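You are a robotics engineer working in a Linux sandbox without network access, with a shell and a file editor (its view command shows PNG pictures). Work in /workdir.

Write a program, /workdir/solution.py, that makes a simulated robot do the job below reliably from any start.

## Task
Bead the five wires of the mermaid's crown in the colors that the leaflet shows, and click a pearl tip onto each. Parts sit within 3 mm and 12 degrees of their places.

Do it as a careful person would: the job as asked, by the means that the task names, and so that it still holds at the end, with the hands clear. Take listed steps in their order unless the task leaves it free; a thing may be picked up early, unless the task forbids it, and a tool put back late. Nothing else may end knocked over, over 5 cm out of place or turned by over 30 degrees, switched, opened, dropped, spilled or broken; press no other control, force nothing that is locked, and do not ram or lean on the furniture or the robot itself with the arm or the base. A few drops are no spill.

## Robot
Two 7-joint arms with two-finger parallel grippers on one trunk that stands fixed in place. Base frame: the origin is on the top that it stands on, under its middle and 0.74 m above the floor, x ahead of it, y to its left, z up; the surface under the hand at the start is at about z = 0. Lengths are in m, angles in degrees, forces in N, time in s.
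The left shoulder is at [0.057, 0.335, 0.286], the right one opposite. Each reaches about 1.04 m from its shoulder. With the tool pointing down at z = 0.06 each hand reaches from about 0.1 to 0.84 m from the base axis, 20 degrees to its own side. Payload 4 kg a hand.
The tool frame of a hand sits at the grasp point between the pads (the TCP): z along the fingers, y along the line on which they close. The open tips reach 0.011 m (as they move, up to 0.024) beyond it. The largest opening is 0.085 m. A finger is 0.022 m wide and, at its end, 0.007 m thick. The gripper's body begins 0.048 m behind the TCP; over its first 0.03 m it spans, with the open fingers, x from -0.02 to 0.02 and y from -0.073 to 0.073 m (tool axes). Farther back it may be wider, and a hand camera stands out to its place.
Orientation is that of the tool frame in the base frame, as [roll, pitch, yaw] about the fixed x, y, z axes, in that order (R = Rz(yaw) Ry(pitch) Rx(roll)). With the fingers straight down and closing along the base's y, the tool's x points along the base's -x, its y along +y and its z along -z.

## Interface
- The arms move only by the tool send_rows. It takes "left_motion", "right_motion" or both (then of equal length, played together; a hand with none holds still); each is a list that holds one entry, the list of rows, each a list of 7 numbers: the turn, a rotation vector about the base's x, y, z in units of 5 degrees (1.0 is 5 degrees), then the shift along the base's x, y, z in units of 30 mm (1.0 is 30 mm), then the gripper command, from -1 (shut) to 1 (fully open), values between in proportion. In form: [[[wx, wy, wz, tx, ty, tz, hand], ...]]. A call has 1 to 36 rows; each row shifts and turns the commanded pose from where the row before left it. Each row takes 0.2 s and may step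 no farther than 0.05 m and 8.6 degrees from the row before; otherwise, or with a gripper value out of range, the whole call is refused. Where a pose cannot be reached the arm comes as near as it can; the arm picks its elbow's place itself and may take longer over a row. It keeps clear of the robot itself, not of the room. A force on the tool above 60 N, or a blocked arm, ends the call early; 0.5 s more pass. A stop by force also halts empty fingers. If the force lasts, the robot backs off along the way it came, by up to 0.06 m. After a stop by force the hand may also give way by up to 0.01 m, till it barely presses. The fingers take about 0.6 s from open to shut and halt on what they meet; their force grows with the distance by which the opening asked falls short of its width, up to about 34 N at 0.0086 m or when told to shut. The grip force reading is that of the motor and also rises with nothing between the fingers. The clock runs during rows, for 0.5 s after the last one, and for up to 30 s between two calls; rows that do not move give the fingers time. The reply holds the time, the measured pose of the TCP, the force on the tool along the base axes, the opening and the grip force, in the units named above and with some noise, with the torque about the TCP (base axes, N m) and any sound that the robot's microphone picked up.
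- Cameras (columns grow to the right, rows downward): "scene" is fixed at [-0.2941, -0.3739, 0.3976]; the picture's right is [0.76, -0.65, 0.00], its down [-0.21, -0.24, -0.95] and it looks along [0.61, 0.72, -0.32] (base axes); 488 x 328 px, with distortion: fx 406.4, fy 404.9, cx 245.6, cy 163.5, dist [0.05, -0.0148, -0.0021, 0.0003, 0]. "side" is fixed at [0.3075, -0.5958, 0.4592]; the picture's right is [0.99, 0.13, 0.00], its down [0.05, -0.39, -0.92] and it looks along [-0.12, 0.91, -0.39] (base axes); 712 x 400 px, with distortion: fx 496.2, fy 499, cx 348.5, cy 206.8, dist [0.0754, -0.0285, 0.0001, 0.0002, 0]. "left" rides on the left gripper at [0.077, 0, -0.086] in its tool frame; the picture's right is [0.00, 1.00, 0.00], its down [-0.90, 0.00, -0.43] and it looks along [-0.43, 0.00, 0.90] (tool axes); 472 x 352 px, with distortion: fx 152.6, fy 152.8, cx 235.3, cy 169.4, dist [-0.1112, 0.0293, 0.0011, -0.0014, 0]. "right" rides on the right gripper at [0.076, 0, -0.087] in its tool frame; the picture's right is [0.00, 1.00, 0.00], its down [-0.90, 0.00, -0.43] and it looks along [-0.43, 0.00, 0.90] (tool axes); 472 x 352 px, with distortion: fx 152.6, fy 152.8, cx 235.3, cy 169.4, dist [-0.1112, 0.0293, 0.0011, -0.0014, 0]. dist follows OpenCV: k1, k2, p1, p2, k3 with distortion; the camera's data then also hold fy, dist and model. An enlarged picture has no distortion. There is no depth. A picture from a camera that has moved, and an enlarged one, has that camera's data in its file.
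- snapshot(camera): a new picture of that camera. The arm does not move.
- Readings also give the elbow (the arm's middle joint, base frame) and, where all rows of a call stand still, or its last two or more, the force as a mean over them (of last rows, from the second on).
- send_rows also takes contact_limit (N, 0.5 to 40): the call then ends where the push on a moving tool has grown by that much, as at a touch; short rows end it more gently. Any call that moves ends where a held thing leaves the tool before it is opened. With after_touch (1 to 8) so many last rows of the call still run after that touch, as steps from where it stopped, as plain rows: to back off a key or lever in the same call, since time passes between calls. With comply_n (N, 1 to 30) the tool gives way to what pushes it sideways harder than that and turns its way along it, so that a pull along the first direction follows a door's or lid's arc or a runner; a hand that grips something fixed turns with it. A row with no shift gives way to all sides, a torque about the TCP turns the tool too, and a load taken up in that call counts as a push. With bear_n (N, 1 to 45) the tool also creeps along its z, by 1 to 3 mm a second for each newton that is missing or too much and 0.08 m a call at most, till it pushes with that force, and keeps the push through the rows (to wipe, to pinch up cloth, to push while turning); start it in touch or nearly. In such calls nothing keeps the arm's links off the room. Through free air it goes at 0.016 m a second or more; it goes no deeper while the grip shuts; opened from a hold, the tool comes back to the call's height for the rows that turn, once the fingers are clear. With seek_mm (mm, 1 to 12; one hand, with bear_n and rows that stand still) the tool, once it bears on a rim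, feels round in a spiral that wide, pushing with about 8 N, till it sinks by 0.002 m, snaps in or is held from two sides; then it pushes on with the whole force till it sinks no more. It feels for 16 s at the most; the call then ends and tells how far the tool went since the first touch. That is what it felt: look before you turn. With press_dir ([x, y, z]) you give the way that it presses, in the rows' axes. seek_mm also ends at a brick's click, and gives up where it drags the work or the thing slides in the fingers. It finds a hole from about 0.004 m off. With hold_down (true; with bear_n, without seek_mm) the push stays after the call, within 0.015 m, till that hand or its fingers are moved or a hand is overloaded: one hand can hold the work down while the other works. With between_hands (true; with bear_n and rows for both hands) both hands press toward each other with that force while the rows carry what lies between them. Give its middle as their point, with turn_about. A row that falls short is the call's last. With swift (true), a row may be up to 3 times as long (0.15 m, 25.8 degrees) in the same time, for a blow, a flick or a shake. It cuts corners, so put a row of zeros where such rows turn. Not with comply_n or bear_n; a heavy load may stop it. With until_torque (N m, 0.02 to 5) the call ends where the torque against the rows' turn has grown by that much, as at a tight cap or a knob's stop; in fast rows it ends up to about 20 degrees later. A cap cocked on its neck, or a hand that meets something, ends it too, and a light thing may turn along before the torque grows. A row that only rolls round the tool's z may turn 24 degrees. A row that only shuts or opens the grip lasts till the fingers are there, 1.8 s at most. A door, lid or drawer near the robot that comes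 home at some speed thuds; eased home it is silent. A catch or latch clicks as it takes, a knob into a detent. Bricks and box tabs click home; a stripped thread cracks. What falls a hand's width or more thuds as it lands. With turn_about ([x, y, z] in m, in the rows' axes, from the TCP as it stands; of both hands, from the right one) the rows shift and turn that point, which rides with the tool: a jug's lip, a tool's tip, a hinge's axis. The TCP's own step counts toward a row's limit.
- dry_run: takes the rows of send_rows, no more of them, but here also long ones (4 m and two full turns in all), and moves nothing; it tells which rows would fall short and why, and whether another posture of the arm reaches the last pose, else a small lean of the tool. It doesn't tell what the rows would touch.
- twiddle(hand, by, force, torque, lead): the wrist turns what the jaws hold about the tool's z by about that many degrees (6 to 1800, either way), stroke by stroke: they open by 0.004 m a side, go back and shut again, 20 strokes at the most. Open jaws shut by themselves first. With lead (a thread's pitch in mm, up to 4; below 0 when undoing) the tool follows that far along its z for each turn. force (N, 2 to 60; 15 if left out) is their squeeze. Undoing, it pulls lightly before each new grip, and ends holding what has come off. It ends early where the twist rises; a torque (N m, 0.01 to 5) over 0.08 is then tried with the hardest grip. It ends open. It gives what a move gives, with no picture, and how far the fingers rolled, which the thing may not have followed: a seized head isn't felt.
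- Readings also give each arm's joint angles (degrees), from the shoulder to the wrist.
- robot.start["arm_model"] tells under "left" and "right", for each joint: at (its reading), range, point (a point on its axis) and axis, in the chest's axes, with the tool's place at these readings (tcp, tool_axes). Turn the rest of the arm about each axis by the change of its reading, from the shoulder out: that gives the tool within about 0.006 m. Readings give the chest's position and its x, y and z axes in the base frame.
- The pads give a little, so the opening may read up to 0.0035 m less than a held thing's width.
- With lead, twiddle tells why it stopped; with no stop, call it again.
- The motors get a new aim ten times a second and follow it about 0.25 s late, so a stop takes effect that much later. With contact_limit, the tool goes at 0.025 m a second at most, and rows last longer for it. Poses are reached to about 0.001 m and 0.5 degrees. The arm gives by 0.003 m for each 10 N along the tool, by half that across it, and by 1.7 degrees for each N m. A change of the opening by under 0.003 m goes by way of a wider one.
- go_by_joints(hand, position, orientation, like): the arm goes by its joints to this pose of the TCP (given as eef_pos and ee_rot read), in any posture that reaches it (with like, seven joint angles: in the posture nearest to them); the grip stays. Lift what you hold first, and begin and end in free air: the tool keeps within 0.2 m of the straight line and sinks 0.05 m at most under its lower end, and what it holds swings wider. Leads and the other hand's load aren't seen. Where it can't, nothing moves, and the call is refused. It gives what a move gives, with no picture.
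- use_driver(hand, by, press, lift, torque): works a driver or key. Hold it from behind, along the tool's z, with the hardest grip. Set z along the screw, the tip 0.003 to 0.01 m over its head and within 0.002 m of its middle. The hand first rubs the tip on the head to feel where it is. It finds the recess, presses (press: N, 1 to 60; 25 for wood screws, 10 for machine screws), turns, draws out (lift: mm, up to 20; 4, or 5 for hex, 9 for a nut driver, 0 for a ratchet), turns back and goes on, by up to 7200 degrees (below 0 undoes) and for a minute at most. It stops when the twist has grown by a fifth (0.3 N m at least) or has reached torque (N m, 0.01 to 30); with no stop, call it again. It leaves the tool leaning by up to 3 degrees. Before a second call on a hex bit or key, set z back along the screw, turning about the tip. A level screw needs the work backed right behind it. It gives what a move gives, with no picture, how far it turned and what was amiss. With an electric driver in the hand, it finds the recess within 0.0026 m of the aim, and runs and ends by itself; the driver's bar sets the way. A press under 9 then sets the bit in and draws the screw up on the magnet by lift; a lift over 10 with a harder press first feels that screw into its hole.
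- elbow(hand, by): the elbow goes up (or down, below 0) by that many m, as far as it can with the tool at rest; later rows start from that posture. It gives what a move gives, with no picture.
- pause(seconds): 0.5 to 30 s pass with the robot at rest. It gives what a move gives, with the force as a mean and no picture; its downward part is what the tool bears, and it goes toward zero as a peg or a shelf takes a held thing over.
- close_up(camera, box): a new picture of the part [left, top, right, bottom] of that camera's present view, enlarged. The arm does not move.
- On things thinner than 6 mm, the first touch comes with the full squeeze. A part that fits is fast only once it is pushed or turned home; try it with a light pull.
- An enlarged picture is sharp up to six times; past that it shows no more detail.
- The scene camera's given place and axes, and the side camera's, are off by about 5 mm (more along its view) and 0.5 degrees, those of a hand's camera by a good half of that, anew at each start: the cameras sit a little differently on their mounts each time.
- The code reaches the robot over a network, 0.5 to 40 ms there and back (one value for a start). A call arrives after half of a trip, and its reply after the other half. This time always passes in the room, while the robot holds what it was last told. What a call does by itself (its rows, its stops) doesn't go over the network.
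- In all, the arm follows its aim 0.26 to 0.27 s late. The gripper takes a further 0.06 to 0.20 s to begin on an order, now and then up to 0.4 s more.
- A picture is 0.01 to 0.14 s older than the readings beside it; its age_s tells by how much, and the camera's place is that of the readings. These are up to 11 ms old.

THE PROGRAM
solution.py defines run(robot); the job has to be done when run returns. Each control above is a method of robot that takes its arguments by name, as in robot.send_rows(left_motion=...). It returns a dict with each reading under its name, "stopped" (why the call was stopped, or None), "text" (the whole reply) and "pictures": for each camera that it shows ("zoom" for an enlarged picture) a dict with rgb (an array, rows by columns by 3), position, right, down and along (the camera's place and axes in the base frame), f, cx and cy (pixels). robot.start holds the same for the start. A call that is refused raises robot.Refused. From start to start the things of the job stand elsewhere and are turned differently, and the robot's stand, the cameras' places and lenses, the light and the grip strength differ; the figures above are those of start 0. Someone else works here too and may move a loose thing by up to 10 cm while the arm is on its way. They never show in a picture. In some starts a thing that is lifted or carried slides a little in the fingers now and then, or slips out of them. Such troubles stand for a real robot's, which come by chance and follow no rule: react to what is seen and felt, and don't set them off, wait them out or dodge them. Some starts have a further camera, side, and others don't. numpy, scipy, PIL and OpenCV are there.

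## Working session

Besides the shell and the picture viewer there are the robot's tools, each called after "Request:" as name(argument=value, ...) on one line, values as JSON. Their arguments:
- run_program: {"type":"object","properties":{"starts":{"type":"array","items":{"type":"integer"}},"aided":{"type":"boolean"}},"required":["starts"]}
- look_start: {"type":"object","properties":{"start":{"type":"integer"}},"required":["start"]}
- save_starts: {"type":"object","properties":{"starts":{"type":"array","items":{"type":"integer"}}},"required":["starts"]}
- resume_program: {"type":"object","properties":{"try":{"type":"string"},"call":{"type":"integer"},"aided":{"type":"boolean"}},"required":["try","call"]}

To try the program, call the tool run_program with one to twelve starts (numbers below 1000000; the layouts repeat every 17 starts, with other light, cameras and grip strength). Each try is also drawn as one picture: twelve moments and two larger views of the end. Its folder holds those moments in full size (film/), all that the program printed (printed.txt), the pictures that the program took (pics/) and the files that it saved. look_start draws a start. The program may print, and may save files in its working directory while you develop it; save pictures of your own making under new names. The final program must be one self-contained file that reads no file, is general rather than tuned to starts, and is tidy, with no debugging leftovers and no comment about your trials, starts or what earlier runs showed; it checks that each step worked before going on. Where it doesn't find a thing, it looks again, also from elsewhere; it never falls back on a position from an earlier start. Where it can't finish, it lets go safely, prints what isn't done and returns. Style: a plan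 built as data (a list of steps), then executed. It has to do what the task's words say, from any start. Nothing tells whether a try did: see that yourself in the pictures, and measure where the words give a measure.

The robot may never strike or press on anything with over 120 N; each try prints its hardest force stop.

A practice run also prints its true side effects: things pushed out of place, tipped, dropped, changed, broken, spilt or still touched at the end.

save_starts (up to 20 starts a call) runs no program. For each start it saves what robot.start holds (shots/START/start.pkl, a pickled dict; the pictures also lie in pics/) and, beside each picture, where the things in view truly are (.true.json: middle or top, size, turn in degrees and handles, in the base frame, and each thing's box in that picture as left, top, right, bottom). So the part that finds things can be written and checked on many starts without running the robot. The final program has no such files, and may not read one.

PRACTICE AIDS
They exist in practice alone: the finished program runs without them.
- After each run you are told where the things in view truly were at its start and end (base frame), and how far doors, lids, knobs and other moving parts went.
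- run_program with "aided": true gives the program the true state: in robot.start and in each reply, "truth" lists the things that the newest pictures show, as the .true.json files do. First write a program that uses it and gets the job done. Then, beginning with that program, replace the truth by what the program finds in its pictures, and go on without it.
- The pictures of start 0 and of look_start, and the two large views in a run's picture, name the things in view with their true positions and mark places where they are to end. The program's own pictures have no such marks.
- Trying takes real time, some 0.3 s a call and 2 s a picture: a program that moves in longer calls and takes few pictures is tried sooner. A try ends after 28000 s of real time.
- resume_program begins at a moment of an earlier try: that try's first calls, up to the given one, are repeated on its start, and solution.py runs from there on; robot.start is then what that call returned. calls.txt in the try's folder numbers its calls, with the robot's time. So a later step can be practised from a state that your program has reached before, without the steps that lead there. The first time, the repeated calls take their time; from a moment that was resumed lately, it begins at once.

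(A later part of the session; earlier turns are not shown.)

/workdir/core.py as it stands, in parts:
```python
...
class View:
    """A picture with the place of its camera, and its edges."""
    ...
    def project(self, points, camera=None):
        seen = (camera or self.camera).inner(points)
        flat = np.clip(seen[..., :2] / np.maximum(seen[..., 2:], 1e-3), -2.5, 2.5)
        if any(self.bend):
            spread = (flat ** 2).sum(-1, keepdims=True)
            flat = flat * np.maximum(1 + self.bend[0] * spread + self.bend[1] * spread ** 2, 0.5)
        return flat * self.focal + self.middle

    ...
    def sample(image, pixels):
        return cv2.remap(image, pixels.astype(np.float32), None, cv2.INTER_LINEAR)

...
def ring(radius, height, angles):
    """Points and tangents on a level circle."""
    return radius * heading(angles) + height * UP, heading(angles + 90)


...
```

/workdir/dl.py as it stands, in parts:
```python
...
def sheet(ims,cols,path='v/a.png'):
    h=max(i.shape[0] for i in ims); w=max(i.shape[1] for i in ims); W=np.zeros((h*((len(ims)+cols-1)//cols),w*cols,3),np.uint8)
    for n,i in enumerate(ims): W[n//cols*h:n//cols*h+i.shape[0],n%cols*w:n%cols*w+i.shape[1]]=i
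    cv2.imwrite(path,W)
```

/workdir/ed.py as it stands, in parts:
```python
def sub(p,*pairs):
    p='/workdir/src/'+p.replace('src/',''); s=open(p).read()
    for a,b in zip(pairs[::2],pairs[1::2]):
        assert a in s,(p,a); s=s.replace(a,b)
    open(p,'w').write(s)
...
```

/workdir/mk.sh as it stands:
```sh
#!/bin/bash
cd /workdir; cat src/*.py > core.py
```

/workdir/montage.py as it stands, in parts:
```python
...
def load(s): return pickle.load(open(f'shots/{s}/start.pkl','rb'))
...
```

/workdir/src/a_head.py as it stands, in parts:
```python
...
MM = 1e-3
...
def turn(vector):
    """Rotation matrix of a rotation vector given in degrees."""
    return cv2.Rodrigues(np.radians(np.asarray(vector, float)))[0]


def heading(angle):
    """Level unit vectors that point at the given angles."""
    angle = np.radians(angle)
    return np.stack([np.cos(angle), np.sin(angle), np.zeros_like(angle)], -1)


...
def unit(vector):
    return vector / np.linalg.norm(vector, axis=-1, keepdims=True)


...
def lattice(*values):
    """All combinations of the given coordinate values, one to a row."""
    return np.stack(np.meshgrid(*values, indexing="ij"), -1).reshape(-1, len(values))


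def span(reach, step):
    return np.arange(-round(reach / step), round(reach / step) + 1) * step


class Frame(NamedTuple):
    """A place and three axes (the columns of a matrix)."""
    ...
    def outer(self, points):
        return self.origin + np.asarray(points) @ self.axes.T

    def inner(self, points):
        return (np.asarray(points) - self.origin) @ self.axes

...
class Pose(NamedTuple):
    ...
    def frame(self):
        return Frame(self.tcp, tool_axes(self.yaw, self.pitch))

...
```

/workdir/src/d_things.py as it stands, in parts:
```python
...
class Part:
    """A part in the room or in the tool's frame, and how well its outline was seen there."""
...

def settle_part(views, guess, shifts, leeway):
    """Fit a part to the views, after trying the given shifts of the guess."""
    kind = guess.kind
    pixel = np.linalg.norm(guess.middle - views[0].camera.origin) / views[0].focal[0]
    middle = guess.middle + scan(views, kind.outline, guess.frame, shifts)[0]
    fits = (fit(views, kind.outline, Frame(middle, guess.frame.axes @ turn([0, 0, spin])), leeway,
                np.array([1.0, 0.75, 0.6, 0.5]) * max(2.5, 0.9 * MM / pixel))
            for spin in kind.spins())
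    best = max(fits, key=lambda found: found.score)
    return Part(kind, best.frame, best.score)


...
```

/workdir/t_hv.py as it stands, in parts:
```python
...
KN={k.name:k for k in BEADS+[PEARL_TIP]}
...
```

```bash
cd /workdir && cat src/f_room.py src/g_plan.py
```

```text
# ---------------------------------------------------------------- obstacles and routes
# Most obstacles are upright posts, given as (x, y, radius, bottom, top).

TRUNK = ([(0, 0, 0.055, 0, 0.095), (0, 0, 0.03, 0, 0.22), (-0.05, 0, 0.05, 0, 0.9)]
         + [(x, 0, 0.032, 0, 0.113) for x in (-0.08, -0.04, 0.025, 0.048)])
TABLE_CELL = 0.01
TABLE = lattice(np.arange(0.03, 0.7, TABLE_CELL), span(0.8, TABLE_CELL), [PART_LEVEL])
CLUTTER_HEIGHT, MAT_HEIGHT = 0.06, 5 * MM


class Obstacles:
    """What stands in the way at one moment."""

    def __init__(self, posts, leaflet, wall):
        self.posts, self.leaflet, self.wall = np.array(posts, np.float32).T, leaflet, wall

    def gaps(self, points):
        """How far each point is from the nearest obstacle."""
        x, y, radius, bottom, top = self.posts
        places = points.astype(np.float32)[..., None]
        level = np.sqrt((places[..., 0, :] - x) ** 2 + (places[..., 1, :] - y) ** 2) - radius
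        upright = np.maximum(bottom - places[..., 2, :], places[..., 2, :] - top)
        gaps = np.where((level > 0) & (upright > 0), np.sqrt(level ** 2 + upright ** 2),
                        np.maximum(level, upright)).min(-1)
        if self.wall:
            gaps = np.minimum(gaps, -self.wall.inner(points)[..., 1])
        if self.leaflet:
            right, _, before = np.moveaxis(self.leaflet.inner(points), -1, 0)
            over = points[..., 2] - PAGE_HEIGHT * sin(radians(PAGE_SLOPE))
            behind = (points - self.leaflet.origin) @ np.cross(UP, self.leaflet.axes[:, 0])
            own = np.maximum.reduce([abs(right) - PAGE_HALF, before, over])
            next_in_line = np.maximum.reduce([1.8 * PAGE_HALF - right, before - 0.02, over])
            gaps = np.minimum.reduce([gaps, own, next_in_line, 0.2 - behind])
        return gaps

    def room_for(self, tool, elbow, width, held):
        """The least gap that a forearm, its hand and a held part leave."""
        balls = Arm.balls(tool, elbow, width)
        if held:
            balls = np.vstack([balls, [*tool.outer(held.middle), 10 * MM]])
        bulk = balls[balls[:, 3] > 12 * MM]
        return min(np.min(self.gaps(balls[:, :3]) - balls[:, 3]),
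                   np.min(bulk[:, 2] - bulk[:, 3]) - MAT_HEIGHT)

    def clearance(self, arm, pose, width, held=None):
        """The least gap that an arm leaves in a pose; below zero if it cannot take it."""
        elbow = arm.elbow_for(pose)
        return -1.0 if elbow is None else self.room_for(pose.frame, elbow, width, held)

    def tightness(self, move):
        """A cost for how little room a move leaves on the way down from its hover."""
        gaps = []
        for rise in (0, 7 * MM, 20 * MM, move.hover.z - move.pose.z):
            gaps.append(self.clearance(move.arm, move.pose.raised(rise), move.width))
            if gaps[-1] < 0:
                return np.inf
        above = self.clearance(move.arm, move.pose._replace(z=0.14), move.width)
        return 2 * max(0.0, 1 - min(gaps[1:]) / (7 * MM)) + np.clip(1 - above / 0.02, 0, 1)

    def open_to(self, eye, points, margin):
        """Whether the lines of sight from the eye to the points pass every obstacle by the margin."""
        steps = np.r_[np.arange(0, 0.13, 0.01), np.arange(0.13, 0.36, 0.03)]
        points = np.asarray(points)[..., None, :]
        steps = np.minimum(steps[:, None], np.linalg.norm(eye - points, axis=-1, keepdims=True))
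        return self.gaps(points + steps * unit(eye - points)).min(-1) > margin

    def hops(self, arm, start, goal):
        """Ways (lists of legs) that go up, across and down again, the better ones first."""
        def gap(poses, width=max(arm.opening, arm.width)):
            return min((self.clearance(arm, pose, width, arm.held) for pose in poses), default=np.inf)

        def upright(low, high):
            return [low.raised(by) for by in np.arange(high.z - low.z, 0.005, -0.02)]

        found, lowest = [], max(min(start.z, goal.z), 0.04)
        last_width = arm.opening if arm.held else arm.width
        for height in lowest + np.r_[0:0.12:0.02, 0.12:0.32:0.04]:
            rise, sink = (pose._replace(z=max(pose.z, height)) for pose in (start, goal))
            arc = arm.arc(rise, sink)
            across = gap(arc[1:-1] or arc[-1:])
            if across > 0 and gap(upright(start, rise)) > 0 and gap(upright(goal, sink) + [goal], last_width) > 0:
                found.append((height - 20 * min(across, 14 * MM), [[start, rise], arc, [sink, goal]]))
                if across > 14 * MM:
                    break
        return [legs for _, legs in sorted(found, key=lambda entry: entry[0])]

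    def joints_after(self, arm, joints, legs, drift=np.inf):
        """The joints at the end of some legs; None if the elbow would stray or meet something."""
        course = arm.rehearse(joints, legs)
        if course is None:
            return None
        elbows = np.array([arm.linkage.elbow(joints) for joints in course[::2] + course[-1:]])
        gaps, proper = self.gaps(elbows), arm.elbow_for(legs[-1][-1])
        if gaps.min() < min(ELBOW_RADIUS, gaps[0] - 2 * MM) or np.linalg.norm(elbows[-1] - proper) > drift:
            return None
        return course[-1]

    def lofts(self, arm, pose):
        """Poses in free air over or near a pose."""
        for height, out in product((0.15, 0.23, 0.33), (0, -0.08, 0.08)):
            top = pose.shifted(out * heading(arm.polar(pose)[1]))._replace(z=max(pose.z, height))
            if self.clearance(arm, top, max(arm.opening, arm.width), arm.held) > 0.015:
                yield top

    def leap(self, arm, goal):
        """The legs up into free air and the legs down to a goal, with a clear swing between them."""
        ups = [(legs, joints) for top in self.lofts(arm, arm.pose) for legs in self.hops(arm, arm.pose, top)[:1]
               if (joints := self.joints_after(arm, arm.joints, legs)) is not None]
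        if arm.pose.z > 0.14:
            ups.insert(0, (None, arm.joints))
        for top in self.lofts(arm, goal):
            posture = arm.posture(top)
            for down in self.hops(arm, top, goal)[:1] if arm.linkage.allows(posture) else ():
                if self.joints_after(arm, posture, down, 0.1) is None:
                    continue
                for up, joints in ups:
                    course = np.linspace(joints, posture, 3 + int(abs(posture - joints).max() / 4))
                    gaps = [self.room_for(tool, points[3], max(arm.opening, arm.width), arm.held)
                            for tool, points, _ in map(arm.linkage.place, course)]
                    if min(gaps) > min(0.012, gaps[0] - 2 * MM):
                        return up, down
        return None


class Room:
    """All that is known of the table and the things on it."""

    def __init__(self, arms):
        self.arms = arms
        self.crown = self.leaflet = self.wall = None
        self.stacks = [[] for _ in WIRE_FEET]
        self.parts = []
        self.coloured, self.bare = np.zeros((2, len(TABLE)), bool)

    def stack_height(self, wire):
        return sum(kind.height for kind in self.stacks[wire])

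    def on_wire(self, wire, height):
        """The point of a wire at a height over its collar."""
        return self.crown.outer(WIRE_FEET[wire] + height * UP)

    def floor_at(self, point):
        """The height of what a loose part at a place would lie on."""
        far = apart(point, self.crown.origin)
        return CUSHION_HEIGHT if far < BAND_OUTSIDE else STAND_HEIGHT if far < STAND_RADIUS else 0.0

    def crown_posts(self, bare_wire):
        x, y, _ = self.crown.origin
        posts = [(x, y, STAND_RADIUS, 0, STAND_HEIGHT - MM), (x, y, BAND_OUTSIDE, 0, CUSHION_HEIGHT - MM)]
        posts += [(*place[:2], 12 * MM, 0, 9 * MM) for place in self.crown.outer(BRACKETS)]
        for wire, (x, y, z) in enumerate(self.crown.outer(WIRE_FEET)):
            if wire != bare_wire:
                width = max([COLLAR_RADIUS] + [kind.radius for kind in self.stacks[wire]])
                posts += [(x, y, width, 0, z + self.stack_height(wire)),
                          (x, y, 2 * MM, 0, z + WIRE_LENGTHS[wire])]
        return posts

    def obstacles(self, loose=True, but=None, bare_wire=None, other_than=None):
        """The obstacles: with or without loose things, less one part or wire, with an idle arm."""
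        posts = TRUNK + (self.crown_posts(bare_wire) if self.crown else [])
        for arm in self.arms:
            posts += [(*arm.shoulder[:2], 0.051, 0, 0.25), (*arm.shoulder[:2], 0.07, 0.22, 0.4)]
            if other_than not in (None, arm):
                upper = np.linspace([*arm.shoulder, 0.06], [*arm.elbow, 0.06], 8)
                posts += [(x, y, r, z - r, z + r)
                          for x, y, z, r in np.vstack([upper, arm.balls(arm.tool, arm.elbow, arm.opening)])
                          if r > 6 * MM]
        if loose:
            posts += [(*part.middle[:2], part.kind.radius + 2 * MM, 0,
                       self.floor_at(part.middle) + MAT_HEIGHT + part.kind.height)
                      for part in self.parts if part is not but]
            posts += [(x, y, 0.75 * TABLE_CELL, 0, CLUTTER_HEIGHT) for x, y, _ in TABLE[self.coloured]]
            if self.bare.any():
                beyond = TABLE[self.bare & (TABLE[:, 0] > 0.15), 1].min() - 1.0
                posts.append((self.crown.origin[0], beyond, 1.02, 0, CLUTTER_HEIGHT))
        return Obstacles(posts, self.leaflet, self.wall)

    def take_in(self, view, white, floors):
        """Bring the parts, the clutter and the bare places up to date from a picture from above."""
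        fixed, eye = self.obstacles(loose=False), view.camera.origin

        def in_sight(floor, point):
            return (point[0] > TABLE[0, 0] - TABLE_CELL and self.floor_at(point) == floor
                    and fixed.gaps(point) > 5 * MM and fixed.open_to(eye, point, MM))

        seen = [part for floor in floors for part in spot_parts(view, white, floor, partial(in_sight, floor))]
        kept = [part for part in self.parts
                if not (view.shows(view.project(part.middle), 25) and fixed.open_to(eye, part.middle, 6 * MM))]
        self.parts = []
        for part in sorted(kept + seen, key=lambda part: -part.score):
            if all(apart(part.middle, other.middle) > 11 * MM for other in self.parts):
                self.parts.append(part)
        cells = np.flatnonzero(view.shows(view.project(TABLE), 6))
        cells = cells[fixed.open_to(eye, TABLE[cells], 6 * MM)]
        self.coloured[cells], self.bare[cells] = surface_at(view, TABLE[cells], white)
        for part in self.parts:
            self.coloured &= np.linalg.norm((TABLE - part.middle)[:, :2], axis=1) > 16 * MM

    def free_spots(self):
        """Places in the middle of a bare patch, well away from everything."""
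        patches = self.bare.reshape(len(np.unique(TABLE[:, 0])), -1).astype(np.uint8)
        spots = TABLE[cv2.erode(patches, np.ones((3, 3)), borderValue=0).ravel() > 0] * [1, 1, 0]
        spots = spots[(np.round(spots[:, :2] / TABLE_CELL) % 2 == 0).all(1)]
        return spots[self.obstacles().gaps(spots) > 0.025]


# ---------------------------------------------------------------- choosing moves

YAWS, PITCH_RANGE = range(0, 360, 15), (-42, 62)
RELAY_COST, SWITCH_COST = 2.0, 0.4
HEADROOM = 18 * MM


class Move(NamedTuple):
    """An arm comes to the hover and goes down to the pose, with its fingers this wide apart."""
    cost: float
    arm: Arm
    pose: Pose
    hover: Pose
    width: float
    held: Part = None
    onto_wire: bool = False
    rough: bool = False


def cheapest_first(moves, surcharge):
    """The possible moves by rising cost; a surcharge is worked out only when its turn comes."""
    queue = [(move.cost, index, False, move) for index, move in enumerate(moves) if move.cost < np.inf]
    heapify(queue)
    while queue:
        cost, index, complete, move = heappop(queue)
        if complete:
            yield move._replace(cost=cost)
        elif (extra := surcharge(move)) < np.inf:
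            heappush(queue, (cost + extra, index, True, move))


def least_cost(moves):
    return next((move.cost for move in moves), np.inf)


def lowest_corner(pitch):
    """The corner of the pads that hangs lowest at a pitch, in the tool's frame."""
    return np.array([-np.sign(pitch) * PAD_HALF, 0, FINGER_END])


def upward(pitch):
    """The room's upward direction in the tool's frame."""
    return tool_axes(0, pitch)[2]


def thickness(held):
    across = np.array([0.0, 1.0, 0.0])
    return held.extent(across) + held.extent(-across)


class Planner:
    """Lists the ways to look at, pick up and put down a part."""

    def __init__(self, room):
        self.room = room
        self.busy = None
        self.failed_grasps = []

    def effort(self, arm, pose, eagerness=0.5):
        way = eagerness * arm.pose.remoteness(pose) if arm is self.busy else SWITCH_COST + eagerness * 0.4
        return arm.strain(pose) + way

    def vantages(self, arm, point, earlier, obstacles):
        """Poses with a clear, close view of a point, from another side than the earlier views."""
        sight = np.array([-sin(radians(19)), 0, cos(radians(19))])
        sides = [unit(view.camera.origin - point) for view in earlier]
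        moves = []
        for far, yaw, pitch in product((0.18, 0.26), YAWS, range(-30, 46, 15)):
            pose = Pose.placing(arm.mount.origin + far * sight, point, yaw, pitch)
            if all(-pose.frame.axes @ sight @ side < cos(radians(32)) for side in sides):
                cost = self.effort(arm, pose, 3) + 10 * far + abs(pitch) / 90
                moves.append(Move(cost, arm, pose, pose, arm.width))

        def hindrance(move):
            eye = move.pose.frame.outer(arm.mount.origin)
            clear = (obstacles.clearance(arm, move.pose, arm.width) > 12 * MM
                     and obstacles.open_to(eye, point + 12 * MM * unit(eye - point), 5 * MM))
            return 0 if clear else np.inf

        return cheapest_first(moves, hindrance)

    def overlooks(self, point):
        """Poses high over a point of the table."""
        poses = [(Pose(point[0] - 0.02 + x, point[1] + y, 0.35, 0, 0), 12 * np.hypot(x, y))
                 for x, y in product((0, 0.04, 0.08, 0.12, -0.05), (0, -0.06, 0.06, -0.12))]
        moves = [Move(off + self.effort(arm, pose, 0) + abs(pose.y - arm.shoulder[1]), arm, pose, pose, FULL_OPENING)
                 for arm in self.room.arms if arm.calibrated for pose, off in poses if pose.x > 0.17]
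        obstacles = self.room.obstacles()
        return cheapest_first(moves, lambda move: 0 if obstacles.clearance(
            move.arm, move.pose, move.width) > 0.02 else np.inf)

    @staticmethod
    def grips(part, rough):
        """(cost, yaw, pitch, how the part would lie in the tool's frame) for the ways to take it.

        Rough grips come from any side and may use the very corner of the pads.
        """
        upright = part.tilt < 8
        turns = (0, 180, 90, 270) if abs(part.tilt - 90) < 12 else (0, 180)
        yaws = YAWS if upright or rough else bearing(part.axis) + np.array(turns)
        reach = part.extent(-UP) - (2 * MM if upright and not rough else 1.2 * MM)
        for pitch in range(-40, 41, 8) if upright and not rough else range(-40, 61, 5):
            corner, up = lowest_corner(pitch), upward(pitch)
            usual = -np.clip(0.35 * pitch, -8.5, 8.5) * MM
            for x in {usual, *span(9 * MM if rough else 6 * MM, 6 * MM if upright and not rough else 3 * MM)}:
                depth = (reach - (x - corner[0]) * up[0]) / -up[2]
                cost = abs(pitch) / 60 + abs(x - usual) / (8 * MM if upright or rough else 40 * MM)
                for yaw in yaws if depth > 1.5 * MM else ():
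                    axes = turn([0, 0, yaw]) if upright else part.frame.axes
                    frame = Frame(np.array([x, 0, FINGER_END - depth]), tool_axes(yaw, pitch).T @ axes)
                    yield cost, yaw, pitch, Part(part.kind, frame)

    def grasps(self, part, wire):
        """Ways to pick up a part, reckoning with what each leaves to be done."""
        obstacles, onward = self.room.obstacles(but=part), {}
        spots = self.resting_places(wire, part.middle)

        def moves(rough):
            for cost, yaw, pitch, held in self.grips(part, rough):
                pose = Pose.placing(held.middle, part.middle, yaw, pitch)
                hover, width = pose.raised(0.03), thickness(held)
                cost += 1.5 * sum(failed.remoteness(pose) < 0.05 for failed in self.failed_grasps)
                for arm in self.room.arms:
                    effort = cost + self.effort(arm, pose)
                    for spare, extra in ((10 * MM, 0), (4 * MM, 1)):
                        yield Move(effort + extra, arm, pose, hover, width + spare, held, rough=rough)

        def surcharge(move):
            tightness = obstacles.tightness(move)
            if tightness == np.inf:
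                return tightness
            key = (move.arm.side, *np.round(move.held.middle, 4), *np.round(move.held.axis, 2))
            if key not in onward:
                onward[key] = least_cost(self.outlets(move.arm, move.held, wire, move.pose, obstacles, spots))
            return tightness + onward[key]

        return chain(cheapest_first(moves(False), surcharge), cheapest_first(moves(True), obstacles.tightness))

    def outlets(self, arm, held, wire, start, obstacles, spots):
        """Ways to let go of a held part: on its wire, or on the table for a better grip."""
        dear = []
        threadings = cheapest_first(self.threadings(arm, held, wire, start), obstacles.tightness)
        for move in threadings:
            if move.cost > RELAY_COST:
                dear = [move]
                break
            yield move
        set_downs = self.set_downs(arm, held, start, obstacles, spots)
        yield from merge(chain(dear, threadings), set_downs, key=lambda move: move.cost)

    def threadings(self, arm, held, wire, start):
        axis = held.axis * (np.sign(held.axis @ upward(10)) if held.kind.two_ended else 1)
        pitch = np.degrees(np.arctan2(axis[0], -axis[2]))
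        if abs(axis[1]) > sin(radians(12)) or not PITCH_RANGE[0] - 6 < pitch < PITCH_RANGE[1]:
            return []
        mouth = held.middle - axis * held.kind.height / 2
        foot = self.room.on_wire(wire, 0)
        levels = [(self.room.stack_height(wire), 0)]
        if held.kind is not PEARL_TIP:
            levels += [(levels[0][0] + 4 * MM, 0.5), (WIRE_LENGTHS[wire] - 10 * MM, 1.2)]
        moves, width = [], thickness(held) + 7 * MM
        for yaw in YAWS:
            pose = Pose.placing(mouth, foot, yaw, pitch)
            hover = pose.raised(WIRE_LENGTHS[wire] + HEADROOM)
            cost = arm.strain(pose.raised(levels[0][0])) + start.remoteness(hover) + (pitch / 30) ** 2
            moves += [Move(cost + extra, arm, pose.raised(level), hover, width, held, True)
                      for level, extra in levels]
        return moves

    @staticmethod
    def landings(held):
        """(cost, pitch, height of its middle) for standing a held part up and for laying it down."""
        standing, lying = [], []
        for pitch in range(PITCH_RANGE[0], PITCH_RANGE[1] + 1, 2):
            up = upward(pitch)
            tilt = held.carried_by(Frame(np.zeros(3), tool_axes(0, pitch))).tilt
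            height = max(held.extent(-up), (held.middle - lowest_corner(pitch)) @ up)
            drop = height - held.extent(-up)
            if drop < 6 * MM and tilt < 20:
                standing.append((tilt / 10 + drop / (4 * MM), pitch, height))
            else:
                lying.append((3 + abs(tilt - 90) / 15 + drop / (2 * MM) + abs(pitch) / 90, pitch, height))
        return [min(found) for found in (standing, lying) if found]

    def resting_places(self, wire, near):
        """(cost, place) for a choice of free spots from which an upright hand can serve a wire."""
        def effort(spot, arm):
            places = (spot + 0.025 * UP, self.room.on_wire(wire, 0.03))
            return sum(arm.strain(Pose(*place, bearing(place - arm.shoulder), 0)) for place in places)

        rated = [(2 * apart(spot, near) + 2 * apart(spot, self.room.crown.origin)
                  + min(effort(spot, arm) for arm in self.room.arms), spot) for spot in self.room.free_spots()]
        chosen = []
        for cost, spot in sorted(rated, key=lambda entry: entry[0]):
            if len(chosen) < 20 and all(apart(spot, other) > 0.045 for _, other in chosen):
                chosen.append((cost, spot))
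        return chosen

    def set_downs(self, arm, held, start, obstacles, spots):
        """Ways to leave a held part on the table so that it can be taken up again."""
        moves, width = [], thickness(held) + 10 * MM
        for (extra, pitch, height), (cost, spot), yaw in product(self.landings(held), spots, YAWS[::2]):
            pose = Pose.placing(held.middle, spot + height * UP, yaw, pitch)
            cost += RELAY_COST + extra + arm.strain(pose) + start.remoteness(pose)
            moves.append(Move(cost, arm, pose, pose.raised(0.03), width, held))

        def surcharge(move):
            part, cost = held.carried_by(move.pose.frame), obstacles.tightness(move)
            if part.tilt < 30 or cost == np.inf:
                return cost
            again = Pose(*part.middle[:2], FINGER_END + 4 * MM, bearing(part.axis), -20)
            retakes = [Move(2 * other.strain(again), other, again, again.raised(0.03), width)
                       for other in self.room.arms]
            return cost + least_cost(cheapest_first(retakes, obstacles.tightness))

        return cheapest_first(moves, surcharge)
```

```bash
cd /workdir && cat t_mp.py t_mh.py; echo ------; cat dev.py spy.py; echo -----; cat seg.sh ed.py; ls runs | tail -30; df -h /workdir | tail -1
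```

```text
from t_hv import *
import glob
def cases(pattern):
    out=[]
    for f in sorted(glob.glob(f'runs/{pattern}_start*/out.txt')):
        run=f[5:-8]; L=[m for l in open(f) if (m:=re.match(r'\[(\d+) .*measure_part (\d) views (\w+ \w+) at \[(.*?)\] ax \[(.*?)\] s([\d.]+) tilt (\d+) moved \[(.*?)\]',l))]
        C=calls('runs/'+run); M=mounts(run); rb=Rb(); rb.start=C[0][2]; A={s:Arm(rb,s) for s in('left','right')}
        for s,m in M.items(): A[s].mount=A[s].mount.nudged(m)
        Z=[]
        for i,(n,k,r) in enumerate(C[1:],1):
            if 'left_eef_pos' in r and n!='dry_run':
                for a in A.values(): a.note(r)
            if n=='close_up': a=A[k['camera']]; Z.append((i,r['pictures']['zoom'],a.tool.carry(a.mount),a.white))
        for m in L:
            i=int(m[1]); zs=[z for z in Z if z[0]<=i][-int(m[2]):]; p=np.array(m[4].split(),float)*1e-3
            T=C[i][2].get('truth') or []; T=T if isinstance(T,list) else T['things']; T=[t for t in T if 'centre' in t and np.linalg.norm(t['centre']-p)<.012]
            out.append(dict(run=run,call=i,pics=[z[1:] for z in zs],kind=m[3],found=p,guess=p-np.array(m[8].split(),float)*1e-3,score=float(m[6]),tilt=int(m[7]),truth=T[0] if T else None))
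    return out
if __name__=='__main__':
    S=cases('01[34]'); pickle.dump(S,open('v/mp.pkl','wb')); print(len(S))
    for c in S:
        t=c['truth']; tt=t and t['tilt']
        if t and c['kind']!='pearl tip': tt=min(tt,180-tt)
        if t and (abs(tt-c['tilt'])>8 or c['score']<.5): print(c['run'],c['call'],c['kind'],len(c['pics']),c['score'],c['tilt'],'true',tt)
from t_hv import *
import glob
def cases(pattern):
    out=[]
    for f in sorted(glob.glob(f'runs/{pattern}_start*/out.txt')):
        run=f[5:-8]; H=helds(run); info={}; first=0; pressed=0
        for l in open(f):
            if 'set_width 0.0' in l: first=0; pressed=0; w=float(l.split()[-1])
            if 'put_on' in l: pressed+=1
            if m:=re.search(r'take_first the .*p(-?\d+)\)',l): gp=int(m[1])
            if m:=re.match(r'\[(\d+) .*measure_held.*change \[(.*?)\]',l): info[int(m[1])]=(first,pressed,w,gp,np.array(m[2].split(),float)*1e-3); first+=1
        C=calls('runs/'+run); M=mounts(run); rb=Rb(); rb.start=C[0][2]; A={s:Arm(rb,s) for s in('left','right')}
        for s,m in M.items(): A[s].mount=A[s].mount.nudged(m)
        for i,(n,k,r) in enumerate(C[1:],1):
            if 'left_eef_pos' in r and n!='dry_run':
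                for a in A.values(): a.note(r)
            if i in H:
                a=A[k['camera']]; p=a.tool.outer(H[i].middle); T=r.get('truth') or []; T=T if isinstance(T,list) else T['things']
                T=[t for t in T if t['name']==H[i].kind.name and np.linalg.norm(t['centre']-p)<.02]; T.sort(key=lambda t:np.linalg.norm(t['centre']-p))
                out.append(dict(run=run,call=i,pic=r['pictures']['zoom'],cam=a.tool.carry(a.mount),tool=a.tool,pitch=a.pose.pitch,kind=H[i].kind.name,frame=H[i].frame,score=H[i].score,info=info[i],truth=T[0] if T else None,white=a.white,opening=a.opening))
    return out
if __name__=='__main__':
    S=cases(sys.argv[1]); pickle.dump(S,open('v/mh.pkl','wb')); print(len(S))
    for c in S:
        first,pressed,w,gp,ch=c['info']; t=c['truth']
        if t and not pressed:
            tr=c['tool'].inner(t['centre']); g=c['frame'].origin-ch; p=Part(KN[c['kind']],c['tool'].carry(c['frame']))
            if np.linalg.norm(ch)>1.3e-3 or np.linalg.norm(tr-c['frame'].origin)>2.5e-3:
                print(c['run'][1:3],c['run'][9:],c['call'],c['kind'][:4],'n',first,'w',w,'gp',gp,'guess',np.round(g[::2]*1e3,1),'est chg',np.round(ch[::2]*1e3,1),'true chg',np.round((tr-g)[::2]*1e3,1),'tilt',round(p.tilt),t['tilt'],'s',c['score'])
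------


# ---- development harness
import pickle as _pk, time as _tm, traceback as _tb, sys as _sys, re as _re
_out=None
def log(*a):
    print(*[np.round(x,4) if isinstance(x,(np.ndarray,float,tuple)) else x for x in a],file=_out or _sys.stdout,flush=True)
class _Proxy:
    def __init__(s,robot):
        s._r=robot; s.start=robot.start; s.Refused=robot.Refused; s._f=open('calls.pkl','wb'); _pk.dump(('start',{},dict(robot.start)),s._f); s.n=0; s.t=0; s.last=robot.start; s._truth={}
    def __getattr__(s,name):
        def call(**k):
            try: r=getattr(s._r,name)(**k)
            except s.Refused as e: log(f'[{s.n}] REFUSED',name,str(e)[:250]); raise
            _pk.dump((name,k,dict(r)),s._f); s._f.flush(); s.n+=1; s.t=r.get('time_s',s.t)
            if 'left_eef_pos' in r and name!='dry_run': s.last=r
            if r.get('truth') and name in('close_up','snapshot'):
                T=r['truth']
                T=T if isinstance(T,list) else T.get('things',[])
                s._truth={i:t for i,t in enumerate(T) if isinstance(t,dict) and 'centre' in t}
            if r.get('stopped') and 'as much as was asked' not in r['stopped']: log(f'[{s.n}] STOP',r['stopped'])
            for m in _re.findall(r'heard[^\n]*',r.get('text','')): log(f'[{s.n}]',m)
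            if name=='elbow': log(f'[{s.n}] ELBOW',k)
            if name=='dry_run' and 'fall short' in r['text']: log(f'[{s.n}] DRY',r['text'][:250].replace('\n',' '))
            return r
        return call
def _wrap(fn):
    def run(robot):
        global _out,ROBOT
        _out=open('out.txt','w'); ROBOT=_Proxy(robot); t=_tm.time()
        try: fn(ROBOT)
        except Exception: _tb.print_exc(file=_out); print('CRASH',_tb.format_exc()[-300:])
        import resource
        log('END calls',ROBOT.n,'sim',ROBOT.t,'wall',_tm.time()-t,'cpu',_tm.process_time(),'MB',resource.getrusage(0).ru_maxrss//1024)
    return run

# ---- development logging
def _truths():
    return getattr(ROBOT,'_truth',{})
def _near_truth(p):
    best=None
    for t in _truths().values():
        d=np.array(t['centre'])-p
        if best is None or np.linalg.norm(d)<np.linalg.norm(best[1]): best=(t,d)
    return '' if best is None else f"truth {best[0].get('name')} err {np.round(-best[1]*1e3,1)}"
def _P(p): return '(%.3f %.3f %.3f y%.0f p%.0f)'%tuple(p)
def _spy(cls,name,before=None,after=None):
    f=getattr(cls,name) if cls else globals()[name]
    def g(*a,**k):
        if before: log(f'[{ROBOT.n} {ROBOT.t:.0f}s]',name,before(*a,**k))
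        try: r=f(*a,**k)
        except Exception as e:
            if not getattr(e,'_seen',0): e._seen=1; log(f'[{ROBOT.n} {ROBOT.t:.0f}s] !!',name,repr(e))
            raise
        if after:
            try: s=after(r,*a)
            except Exception as e: s='logfail '+repr(e)
            if s: log(f'[{ROBOT.n} {ROBOT.t:.0f}s]   ',name,s)
        return r
    if cls: setattr(cls,name,g)
    else: globals()[name]=g
def _arm(a):
    w=a.elbow_for(a.pose); q=ROBOT.last.get(a.side+'_joint angles')
    return f"{a.side[0]} {_P(a.pose)} elbow {-1 if w is None else np.linalg.norm(w-a.elbow)*1e3:.0f} q{[int(x) for x in q]}"
def _H(h): return f"{h.kind.name} at {np.round(h.middle*1e3,1)} ax {np.round(h.axis,2)} s{h.score:.2f}"
for _n in ('raise_arms','find_crown','read_leaflet','survey_table','recover'): _spy(Job,_n,lambda *a:'')
_spy(Job,'mount',lambda s,w,k:f'======== {k.name} wire {w}')
_spy(Job,'travel',None,lambda r,s,a,g:('' if r else 'NO ROUTE '+_P(g)+' from ')+_arm(a))
_spy(None,'measure_crown',None,lambda r,*a:f'{np.round(r.frame.origin*1e3,1)} az {bearing(r.frame.axes[:,0]):.1f} s{r.score:.2f} mount {np.round(r.mount_change*[1e3,1e3,1e3,1,1,1],2)}')
_spy(Job,'survey',None,lambda r,s,*p:str(sorted(x.kind.name[:2] for x in s.room.parts)))
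_spy(None,'read_pattern',None,lambda r,*a:str(r and [(w,k.name[:2]) for w,k in r]))
_spy(None,'measure_part',None,lambda r,v,g:f'{len(v)} views {_H(r)} tilt {r.tilt:.0f} moved {np.round((r.middle-g.middle)*1e3,1)} {_near_truth(r.middle)}')
_spy(None,'measure_held',None,lambda r,v,t,h:f'{_H(r)} change {np.round((r.middle-h.middle)*1e3,1)} {_near_truth(t.outer(r.middle))}')
_spy(Job,'take_first',None,lambda r,s,m,p:'' if p.startswith('look') else f'{p}: cost {r.cost:.2f} {_P(r.pose)} w{r.width*1e3:.0f} wire={r.onto_wire}')
_spy(Arm,'feel_towards',None,lambda r,a,g,l,*x:f"lim {l} touch {r} off {np.round((a.pose.tcp-g.tcp)*1e3,1)} F{ROBOT.last.get(a.side+'_wrist_force')} {'SNAP' if 'snap' in a.report else ''}")
_spy(Arm,'set_width',None,lambda r,a,w:f'{w*1e3:.1f} -> {a.opening*1e3:.1f}')
_spy(Job,'sits_on',None,lambda r,*a:str(r))
_spy(Job,'fetch'); _spy(Job,'bring'); _spy(Job,'put_on',None,lambda r,s,m,p:f'{r} probe {p*1e3}'); _spy(Job,'put_aside',lambda *a:''); _spy(Job,'check_hold'); _spy(Job,'deliver')
_spy(Arm,'swing_to',None,lambda r,a,p:f'{_arm(a)} want {[int(x) for x in a.posture(p)]}')
_fit=fit
def fit(*a,**k):
    global _LF
    _LF=_fit(*a,**k); return _LF
def _tc(r,v,c,st):
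    f=_LF.frame; pts=f.outer(crown_outline(f.inner(v.camera.origin),st)[0]); sh=v.sample(v.open,v.project(pts)[None]).mean()
    return f"{'ok' if r else 'UNCLEAR'} {np.round(f.origin[:2]*1e3,1)} az {bearing(f.axes[:,0]):.1f} shown {sh:.2f} rel {_LF.score/sh:.2f} moved {np.round((f.origin-c.origin)[:2]*1e3,1)} {wrap(bearing(f.axes[:,0])-bearing(c.axes[:,0])):.1f}"
_spy(None,'track_crown',None,_tc); _spy(Job,'inspect')
_settle_part=settle_part
def settle_part(views,guess,shifts,leeway):
    r=_settle_part(views,guess,shifts,leeway)
    if leeway[0]==0.5*MM: log('        on wire',_H(r),'off',np.round((r.middle-guess.middle)*1e3,1),_near_truth(r.middle))
    return r
run=_wrap(run)
-----
#!/bin/sh
# seg.sh run pattern [extra grep -v] : the log of one step
awk -v p="$2" '/========/{on=($0~p)} on' runs/$1/out.txt | grep -v "${3:-swing_to}" | sed 's/truth [a-z]* [a-z]* //; s/   */ /g' | cut -c1-${4:-170}
def sub(p,*pairs):
    p='/workdir/src/'+p.replace('src/',''); s=open(p).read()
    for a,b in zip(pairs[::2],pairs[1::2]):
        assert a in s,(p,a); s=s.replace(a,b)
    open(p,'w').write(s)
def between(p,a,b,new):
    p='/workdir/src/'+p.replace('src/',''); s=open(p).read(); i=s.index(a); j=s.index(b,i) if b else len(s); open(p,'w').write(s[:i]+new+s[j:])
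009_start5
009_start6
009_start7
009_start9
010_start0
011_start1
011_start4
011_start7
011_start9
012_start1
012_start4
012_start7
012_start9
013_start0
013_start16
013_start4
013_start7
013_start9
014_start18
014_start19
014_start20
014_start22
014_start23
014_start24
014_start25
014_start27
014_start28
014_start29
014_start30
014_start31
/dev/vda        252G  4.9G   77G   6% /
```

```bash
cd /workdir && cat t_hv.py | head -40; cat > t_mp2.py <<'E'
from t_hv import *
S=pickle.load(open('v/mp.pkl','rb'))
from collections import Counter
print(Counter((c['kind'],c['truth'] and (c['truth']['tilt']>20 and c['truth']['tilt']<160)) for c in S))
for j,c in enumerate(S):
    t=c['truth']; tt=t and t['tilt']
    if t and c['kind']!='pearl tip': tt=min(tt,180-tt)
    if t and (abs(tt-c['tilt'])>8 or c['score']<.5): print(j,c['run'],c['call'],c['kind'],len(c['pics']),c['score'],c['tilt'],'true',tt)
print(S[0]['truth'])
E
python t_mp2.py
```

```text
from dl import *
import sys,re
def mounts(run):
    L=[l for l in open(f'runs/{run}/out.txt') if 'measure_crown' in l]
    return {s:np.array(re.findall(r'mount \[(.*?)\]',l)[0].split(),float)*([1e-3]*3+[1]*3) for s,l in zip(('left','right'),L)}
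KN={k.name:k for k in BEADS+[PEARL_TIP]}
def helds(run):
    H={}
    for l in open(f'runs/{run}/out.txt'):
        m=re.match(r'\[(\d+) .*measure_held (\w+ \w+) at \[(.*?)\] ax \[(.*?)\] s([\d.]+)',l)
        if m:
            ax=unit(np.array(m[4].split(),float)); x=unit(np.cross([0,1,0.],ax)) if abs(ax[1])<.9 else np.array([1.,0,0])
            H[int(m[1])]=Part(KN[m[2]],Frame(np.array(m[3].split(),float)*1e-3,np.column_stack([x,np.cross(ax,x),ax])),float(m[5]))
    return H
if __name__=='__main__':
  ims=[]
  for arg in sys.argv[1:]:
    run,ids=arg.split(':'); ids=list(map(int,ids.split(',')))
    V,A,C=views('runs/'+run,mounts(run)); H=helds(run)
    for v in V:
        if v.call in ids:
            im=bgr(v,2*472/v.rgb.shape[1]); k=2*472/v.rgb.shape[1]; c=np.array(im.shape[1::-1])//2
            if v.call in H:
                p=H[v.call].carried_by(v.tool); pts=p.frame.outer(p.kind.outline(p.frame.inner(v.camera.origin))[0]); dots(im,v.project(pts),k,(0,255,0)); c=(v.project(p.middle)*k).astype(int)
            c=np.clip(c,[170,210],[944-170,704-170]); im=cv2.convertScaleAbs(im[c[1]-210:c[1]+170,c[0]-170:c[0]+170],alpha=1.4); cv2.putText(im,f'{run[9:]}:{v.call}',(5,20),0,.6,(0,0,255),2); ims.append(im)
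  sheet(ims,4)
Counter({('purple bead', False): 80, ('pearl tip', False): 71, ('yellow bead', False): 69, ('teal bead', False): 58, ('pink bead', False): 24, ('pearl tip', None): 22, ('pearl tip', True): 16, ('teal bead', True): 3, ('yellow bead', True): 3, ('purple bead', True): 2, ('pink bead', True): 1, ('pink bead', None): 1, ('teal bead', None): 1})
1 013_start0 112 teal bead 2 0.48 0 true 0
2 013_start0 117 teal bead 3 0.47 0 true 0
9 013_start0 265 yellow bead 3 0.44 0 true 0
26 013_start16 217 teal bead 2 0.63 9 true 0
79 013_start7 627 pearl tip 3 0.34 35 true 109
80 013_start7 638 pearl tip 2 0.48 0 true 109
81 013_start7 641 pearl tip 3 0.4 0 true 109
82 013_start7 652 pearl tip 2 0.5 0 true 109
83 013_start7 655 pearl tip 3 0.45 0 true 109
109 014_start18 84 purple bead 2 0.54 89 true 0
253 014_start27 174 teal bead 3 0.44 0 true 0
258 014_start27 301 purple bead 2 0.47 85 true 0
261 014_start27 364 purple bead 2 0.48 89 true 0
263 014_start27 398 purple bead 2 0.5 88 true 0
279 014_start28 311 purple bead 2 0.56 89 true 0
326 014_start31 110 purple bead 2 0.52 22 true 0
327 014_start31 113 purple bead 3 0.44 0 true 0
334 014_start31 227 yellow bead 3 0.44 0 true 0
340 014_start31 306 purple bead 3 0.45 0 true 0
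347 014_start31 443 pearl tip 3 0.47 0 true 0
{'name': 'purple bead', 'centre': [0.123, 0.171, 0.007], 'size': [0.015, 0.015, 0.014], 'yaw': -155.0, 'tilt': 0, 'foot_top_z': [0.0, 0.014]}
```

```bash
cd /workdir && cat dl.py; cat > t_mp3.py <<'E'
from t_hv import *
S=pickle.load(open('v/mp.pkl','rb'))
ims=[]
for j in map(int,sys.argv[1:]):
    c=S[j]
    for pic,cam,white in c['pics'][:2]:
        v=View(pic,cam); p=np.array(c['truth']['centre']) if c['truth'] else c['found']
        x,y=v.project(p).astype(int); r=45
        im=cv2.copyMakeBorder(v.rgb[...,::-1],r,r,r,r,0)[y:y+2*r,x:x+2*r]
        im=cv2.resize(im,(200,200),interpolation=cv2.INTER_CUBIC); cv2.putText(im,str(j),(3,14),0,.5,(0,0,255),1); ims.append(im)
sheet(ims,8)
E
python t_mp3.py 109 258 261 263 279 326 340 1 9 253 334 347 26 80 82 0
```

```text
import pickle
from core import *
np.set_printoptions(precision=4,suppress=True,linewidth=170)
def calls(p):
    f=open(p+'/calls.pkl','rb'); L=[]
    try:
        while 1: L.append(pickle.load(f))
    except Exception: return L
class Rb: pass
def views(p,mounts={}):
    C=calls(p); rb=Rb(); rb.start=C[0][2]; A={s:Arm(rb,s) for s in('left','right')}; out=[]
    for s,m in mounts.items(): A[s].mount=A[s].mount.nudged(m)
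    for i,(n,k,r) in enumerate(C[1:],1):
        if 'left_eef_pos' in r and n!='dry_run':
            for a in A.values(): a.note(r)
        if n in('close_up','snapshot'):
            a=A[k['camera']]; pic=r['pictures']['zoom' if n=='close_up' else a.side]
            v=View(pic,a.tool.carry(a.mount)); v.side=a.side; v.call=i; v.zoom=v.focal[0]/a.lens.focal[0]; v.pose=a.pose; v.tool=a.tool; v.opening=a.opening; out.append(v)
    return out,A,C
def bgr(v,k=1): return cv2.resize(np.ascontiguousarray(v.rgb[...,::-1]),None,fx=k,fy=k,interpolation=cv2.INTER_CUBIC if k>=1 else cv2.INTER_AREA)
def dots(im,uv,k=1,col=(0,0,255),r=1):
    for u in uv: cv2.circle(im,tuple(np.round((u+.5)*k-.5).astype(int)),r,col,-1)
    return im
def sheet(ims,cols,path='v/a.png'):
    h=max(i.shape[0] for i in ims); w=max(i.shape[1] for i in ims); W=np.zeros((h*((len(ims)+cols-1)//cols),w*cols,3),np.uint8)
    for n,i in enumerate(ims): W[n//cols*h:n//cols*h+i.shape[0],n%cols*w:n%cols*w+i.shape[1]]=i
    cv2.imwrite(path,W)
```

View /workdir/v/a.png

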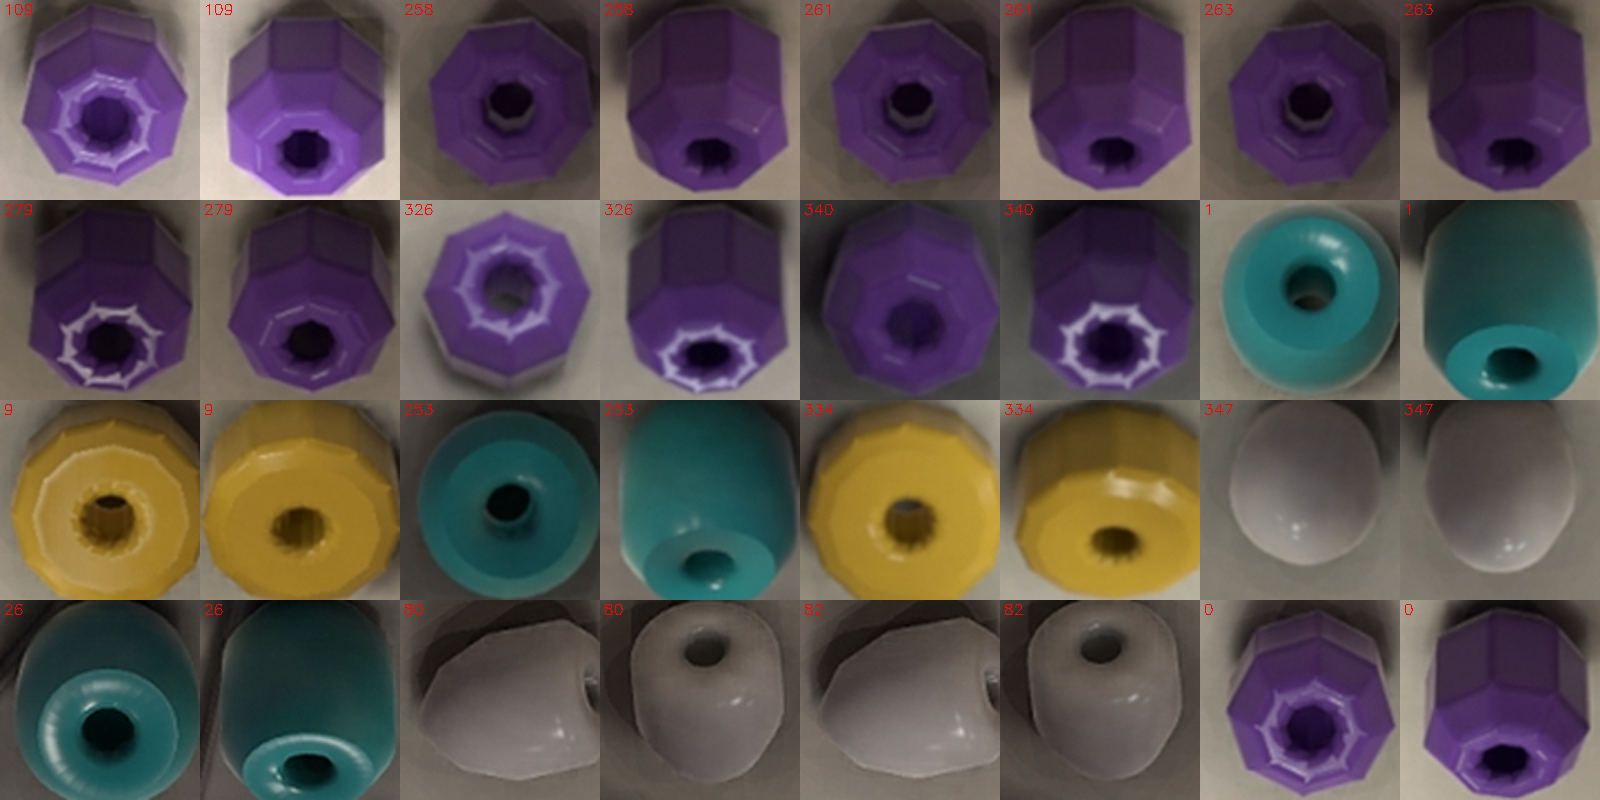

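```bash
cd /workdir && python - <<'E'
from ed import *
sub('d_things.py','''def settle_part(views, guess, shifts, leeway):''','''def hole_shown(view, part):
    """How plainly the hole shows where the part should turn it to the camera, from 0 to 1."""
    facing = unit(part.frame.inner(view.camera.origin))[2]
    if not (facing < -0.3 or (facing > 0.3 and part.kind.two_ended)):
        return 0.0
    angles, end = np.arange(0, 360, 20.0), np.sign(facing) * part.kind.height / 2
    hole, face = (view.sample(view.even, view.project(part.frame.outer(
        np.vstack([ring(radius * MM, share * end, angles)[0] for radius in radii])))[None])[0]
        for radii, share in (((0.7, 1.4), 0.9), ((3.2, 3.8), 1.0)))
    usual = np.median(face, axis=0)
    inside, around = (np.linalg.norm(colours - usual, axis=1) / np.linalg.norm(usual)
                      for colours in (hole, face))
    return float(np.clip((np.percentile(inside, 30) - np.percentile(around, 40)) / 0.25, 0, 1))


def settle_part(views, guess, shifts, leeway):''')
E
./mk.sh; cat > t_mp4.py <<'E'
from t_hv import *
from multiprocessing import Pool
S=pickle.load(open('v/mp.pkl','rb'))
def f(j):
    c=S[j]; views=[View(p,cam) for p,cam,w in c['pics'][:2]]; kind=KN[c['kind']]; out=[]
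    for ml in (0,0.3*MM):
        leeway=[2 * MM, 2 * MM, 2 * MM, 8, 8, 10]+[ml,ml]
        wide = lattice(span(9 * MM, 0.75 * MM), span(9 * MM, 0.75 * MM), span(7.5 * MM, 1.5 * MM))
        near = lattice(span(3 * MM, 0.75 * MM), span(3 * MM, 0.75 * MM), span(3 * MM, 1.5 * MM))
        upright = settle_part(views, Part(kind, Frame(c['guess'], np.eye(3))), wide, leeway)
        tilts = [(25, 60), (55, 30), (90, 20)] + ([] if kind.two_ended else [(110, 20), (135, 30)])
        attitudes = [turn(tilt * heading(way)) for tilt, step in tilts for way in range(0, 360, step)]
        others = [settle_part(views, Part(kind, Frame(upright.middle, axes)), near, leeway) for axes in attitudes]
        out.append([(p.score,p.tilt,np.mean([hole_shown(v,p) for v in views]),*p.middle) for p in [upright]+others])
    return j,out
if __name__=='__main__':
    J=[j for j,c in enumerate(S) if c['truth'] and (c['score']<.62 or c['tilt']>0 or j%6==0)]; print(len(J))
    R=dict(Pool(2).map(f,J,1)); pickle.dump(R,open('v/mp4.pkl','wb'))
E
time python t_mp4.py
```

```text
172
real	6m2.763s
user	11m53.261s
sys	0m2.346s
```

```bash
cd /workdir && cat > t_mp5.py <<'E'
from t_hv import *
S=pickle.load(open('v/mp.pkl','rb')); R=pickle.load(open('v/mp4.pkl','rb'))
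for m in (0,1):
  for hb in (0,.15,.25):
    bad=[];mar=[];sc=[]
    for j,o in R.items():
        c=S[j]; a=np.array(o[m]); tt=c['truth']['tilt']
        if c['kind']!='pearl tip': tt=min(tt,180-tt)
        t=a[:,0]+.04*(a[:,1]<8)+hb*a[:,2]; ok=abs(a[:,1]-tt)<(8 if tt<8 else 14)
        far=abs(a[:,1]-tt)>25
        b=np.argmax(t); sc.append(a[b,0])
        if not ok[b]: bad.append((j,c['kind'][:3],tt,round(a[b,1]),round(a[b,0],2)))
        if ok.any(): mar.append((round(t[ok].max()-t[far].max(),2),j,c['kind'][:3]))
    print(m,hb,'bad',[tuple(map(str,b)) for b in bad],'\n  margins',[(float(a),b,c) for a,b,c in sorted(mar)[:8]],'score pct',np.percentile(sc,[0,5,25,50]).round(2))
h=[(round(o[1][0][2],2),j,S[j]['kind'][:3]) for j,o in R.items() if S[j]['kind']!='pearl tip' and S[j]['truth']['tilt'] in(0,180)]
print([(float(a),b,c) for a,b,c in sorted(h)[:12]])
h=[(round(o[1][0][2],2),j,S[j]['kind'][:3]) for j,o in R.items() if S[j]['kind']!='pearl tip' and S[j]['truth']['tilt'] not in(0,180)]
print([(float(a),b,c) for a,b,c in sorted(h)])
E
python t_mp5.py | tr -d "'"
```

```text
0 0 bad [(26, tea, 0, 8, 0.64), (79, pea, 109, 64, 0.46), (109, pur, 0, 89, 0.53), (110, pur, 0, 89, 0.54), (258, pur, 0, 89, 0.45), (263, pur, 0, 87, 0.47), (279, pur, 0, 90, 0.55)] 
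  margins [(-0.14, 79, pea), (-0.03, 110, pur), (-0.03, 263, pur), (-0.03, 279, pur), (-0.02, 109, pur), (-0.01, 258, pur), (0.0, 111, pur), (0.0, 112, pur)] score pct [0.45 0.5  0.53 0.58]
0 0.15 bad [(26, tea, 0, 8, 0.64), (79, pea, 109, 64, 0.46)] 
  margins [(-0.09, 79, pea), (0.04, 346, pea), (0.04, 347, pea), (0.08, 322, pea), (0.09, 268, pea), (0.1, 222, pea), (0.11, 35, pea), (0.11, 53, pea)] score pct [0.39 0.48 0.53 0.58]
0 0.25 bad [(26, tea, 0, 8, 0.64), (79, pea, 109, 132, 0.28)] 
  margins [(-0.04, 79, pea), (0.04, 346, pea), (0.04, 347, pea), (0.06, 322, pea), (0.08, 53, pea), (0.08, 54, pea), (0.09, 240, pea), (0.09, 241, pea)] score pct [0.28 0.48 0.53 0.58]
1 0 bad [(26, tea, 0, 8, 0.64), (79, pea, 109, 65, 0.5), (256, tea, 0, 11, 0.66)] 
  margins [(-0.17, 79, pea), (0.03, 1, tea), (0.03, 2, tea), (0.03, 111, pur), (0.03, 112, pur), (0.1, 21, tea), (0.1, 165, tea), (0.11, 218, pin)] score pct [0.46 0.54 0.62 0.71]
1 0.15 bad [(26, tea, 0, 8, 0.64), (79, pea, 109, 65, 0.5), (256, tea, 0, 11, 0.66)] 
  margins [(-0.12, 79, pea), (0.12, 240, pea), (0.12, 241, pea), (0.12, 268, pea), (0.13, 92, tea), (0.13, 93, tea), (0.14, 1, tea), (0.14, 101, pin)] score pct [0.46 0.54 0.62 0.71]
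1 0.25 bad [(26, tea, 0, 8, 0.64), (79, pea, 109, 65, 0.5), (256, tea, 0, 11, 0.66)] 
  margins [(-0.07, 79, pea), (0.1, 240, pea), (0.1, 241, pea), (0.12, 268, pea), (0.13, 92, tea), (0.13, 93, tea), (0.15, 222, pea), (0.16, 101, pin)] score pct [0.46 0.54 0.62 0.71]
[(0.95, 111, pur), (0.95, 112, pur), (1.0, 0, pur), (1.0, 1, tea), (1.0, 2, tea), (1.0, 3, yel), (1.0, 6, yel), (1.0, 8, yel), (1.0, 9, yel), (1.0, 12, pur), (1.0, 13, pin), (1.0, 21, tea)]
[(0.0, 64, tea), (0.0, 101, pin), (0.0, 121, yel), (0.0, 208, tea), (0.0, 280, pur), (0.02, 97, yel), (0.06, 95, yel), (0.2, 342, pur), (0.28, 118, tea), (1.0, 156, yel), (1.0, 296, yel)]
```

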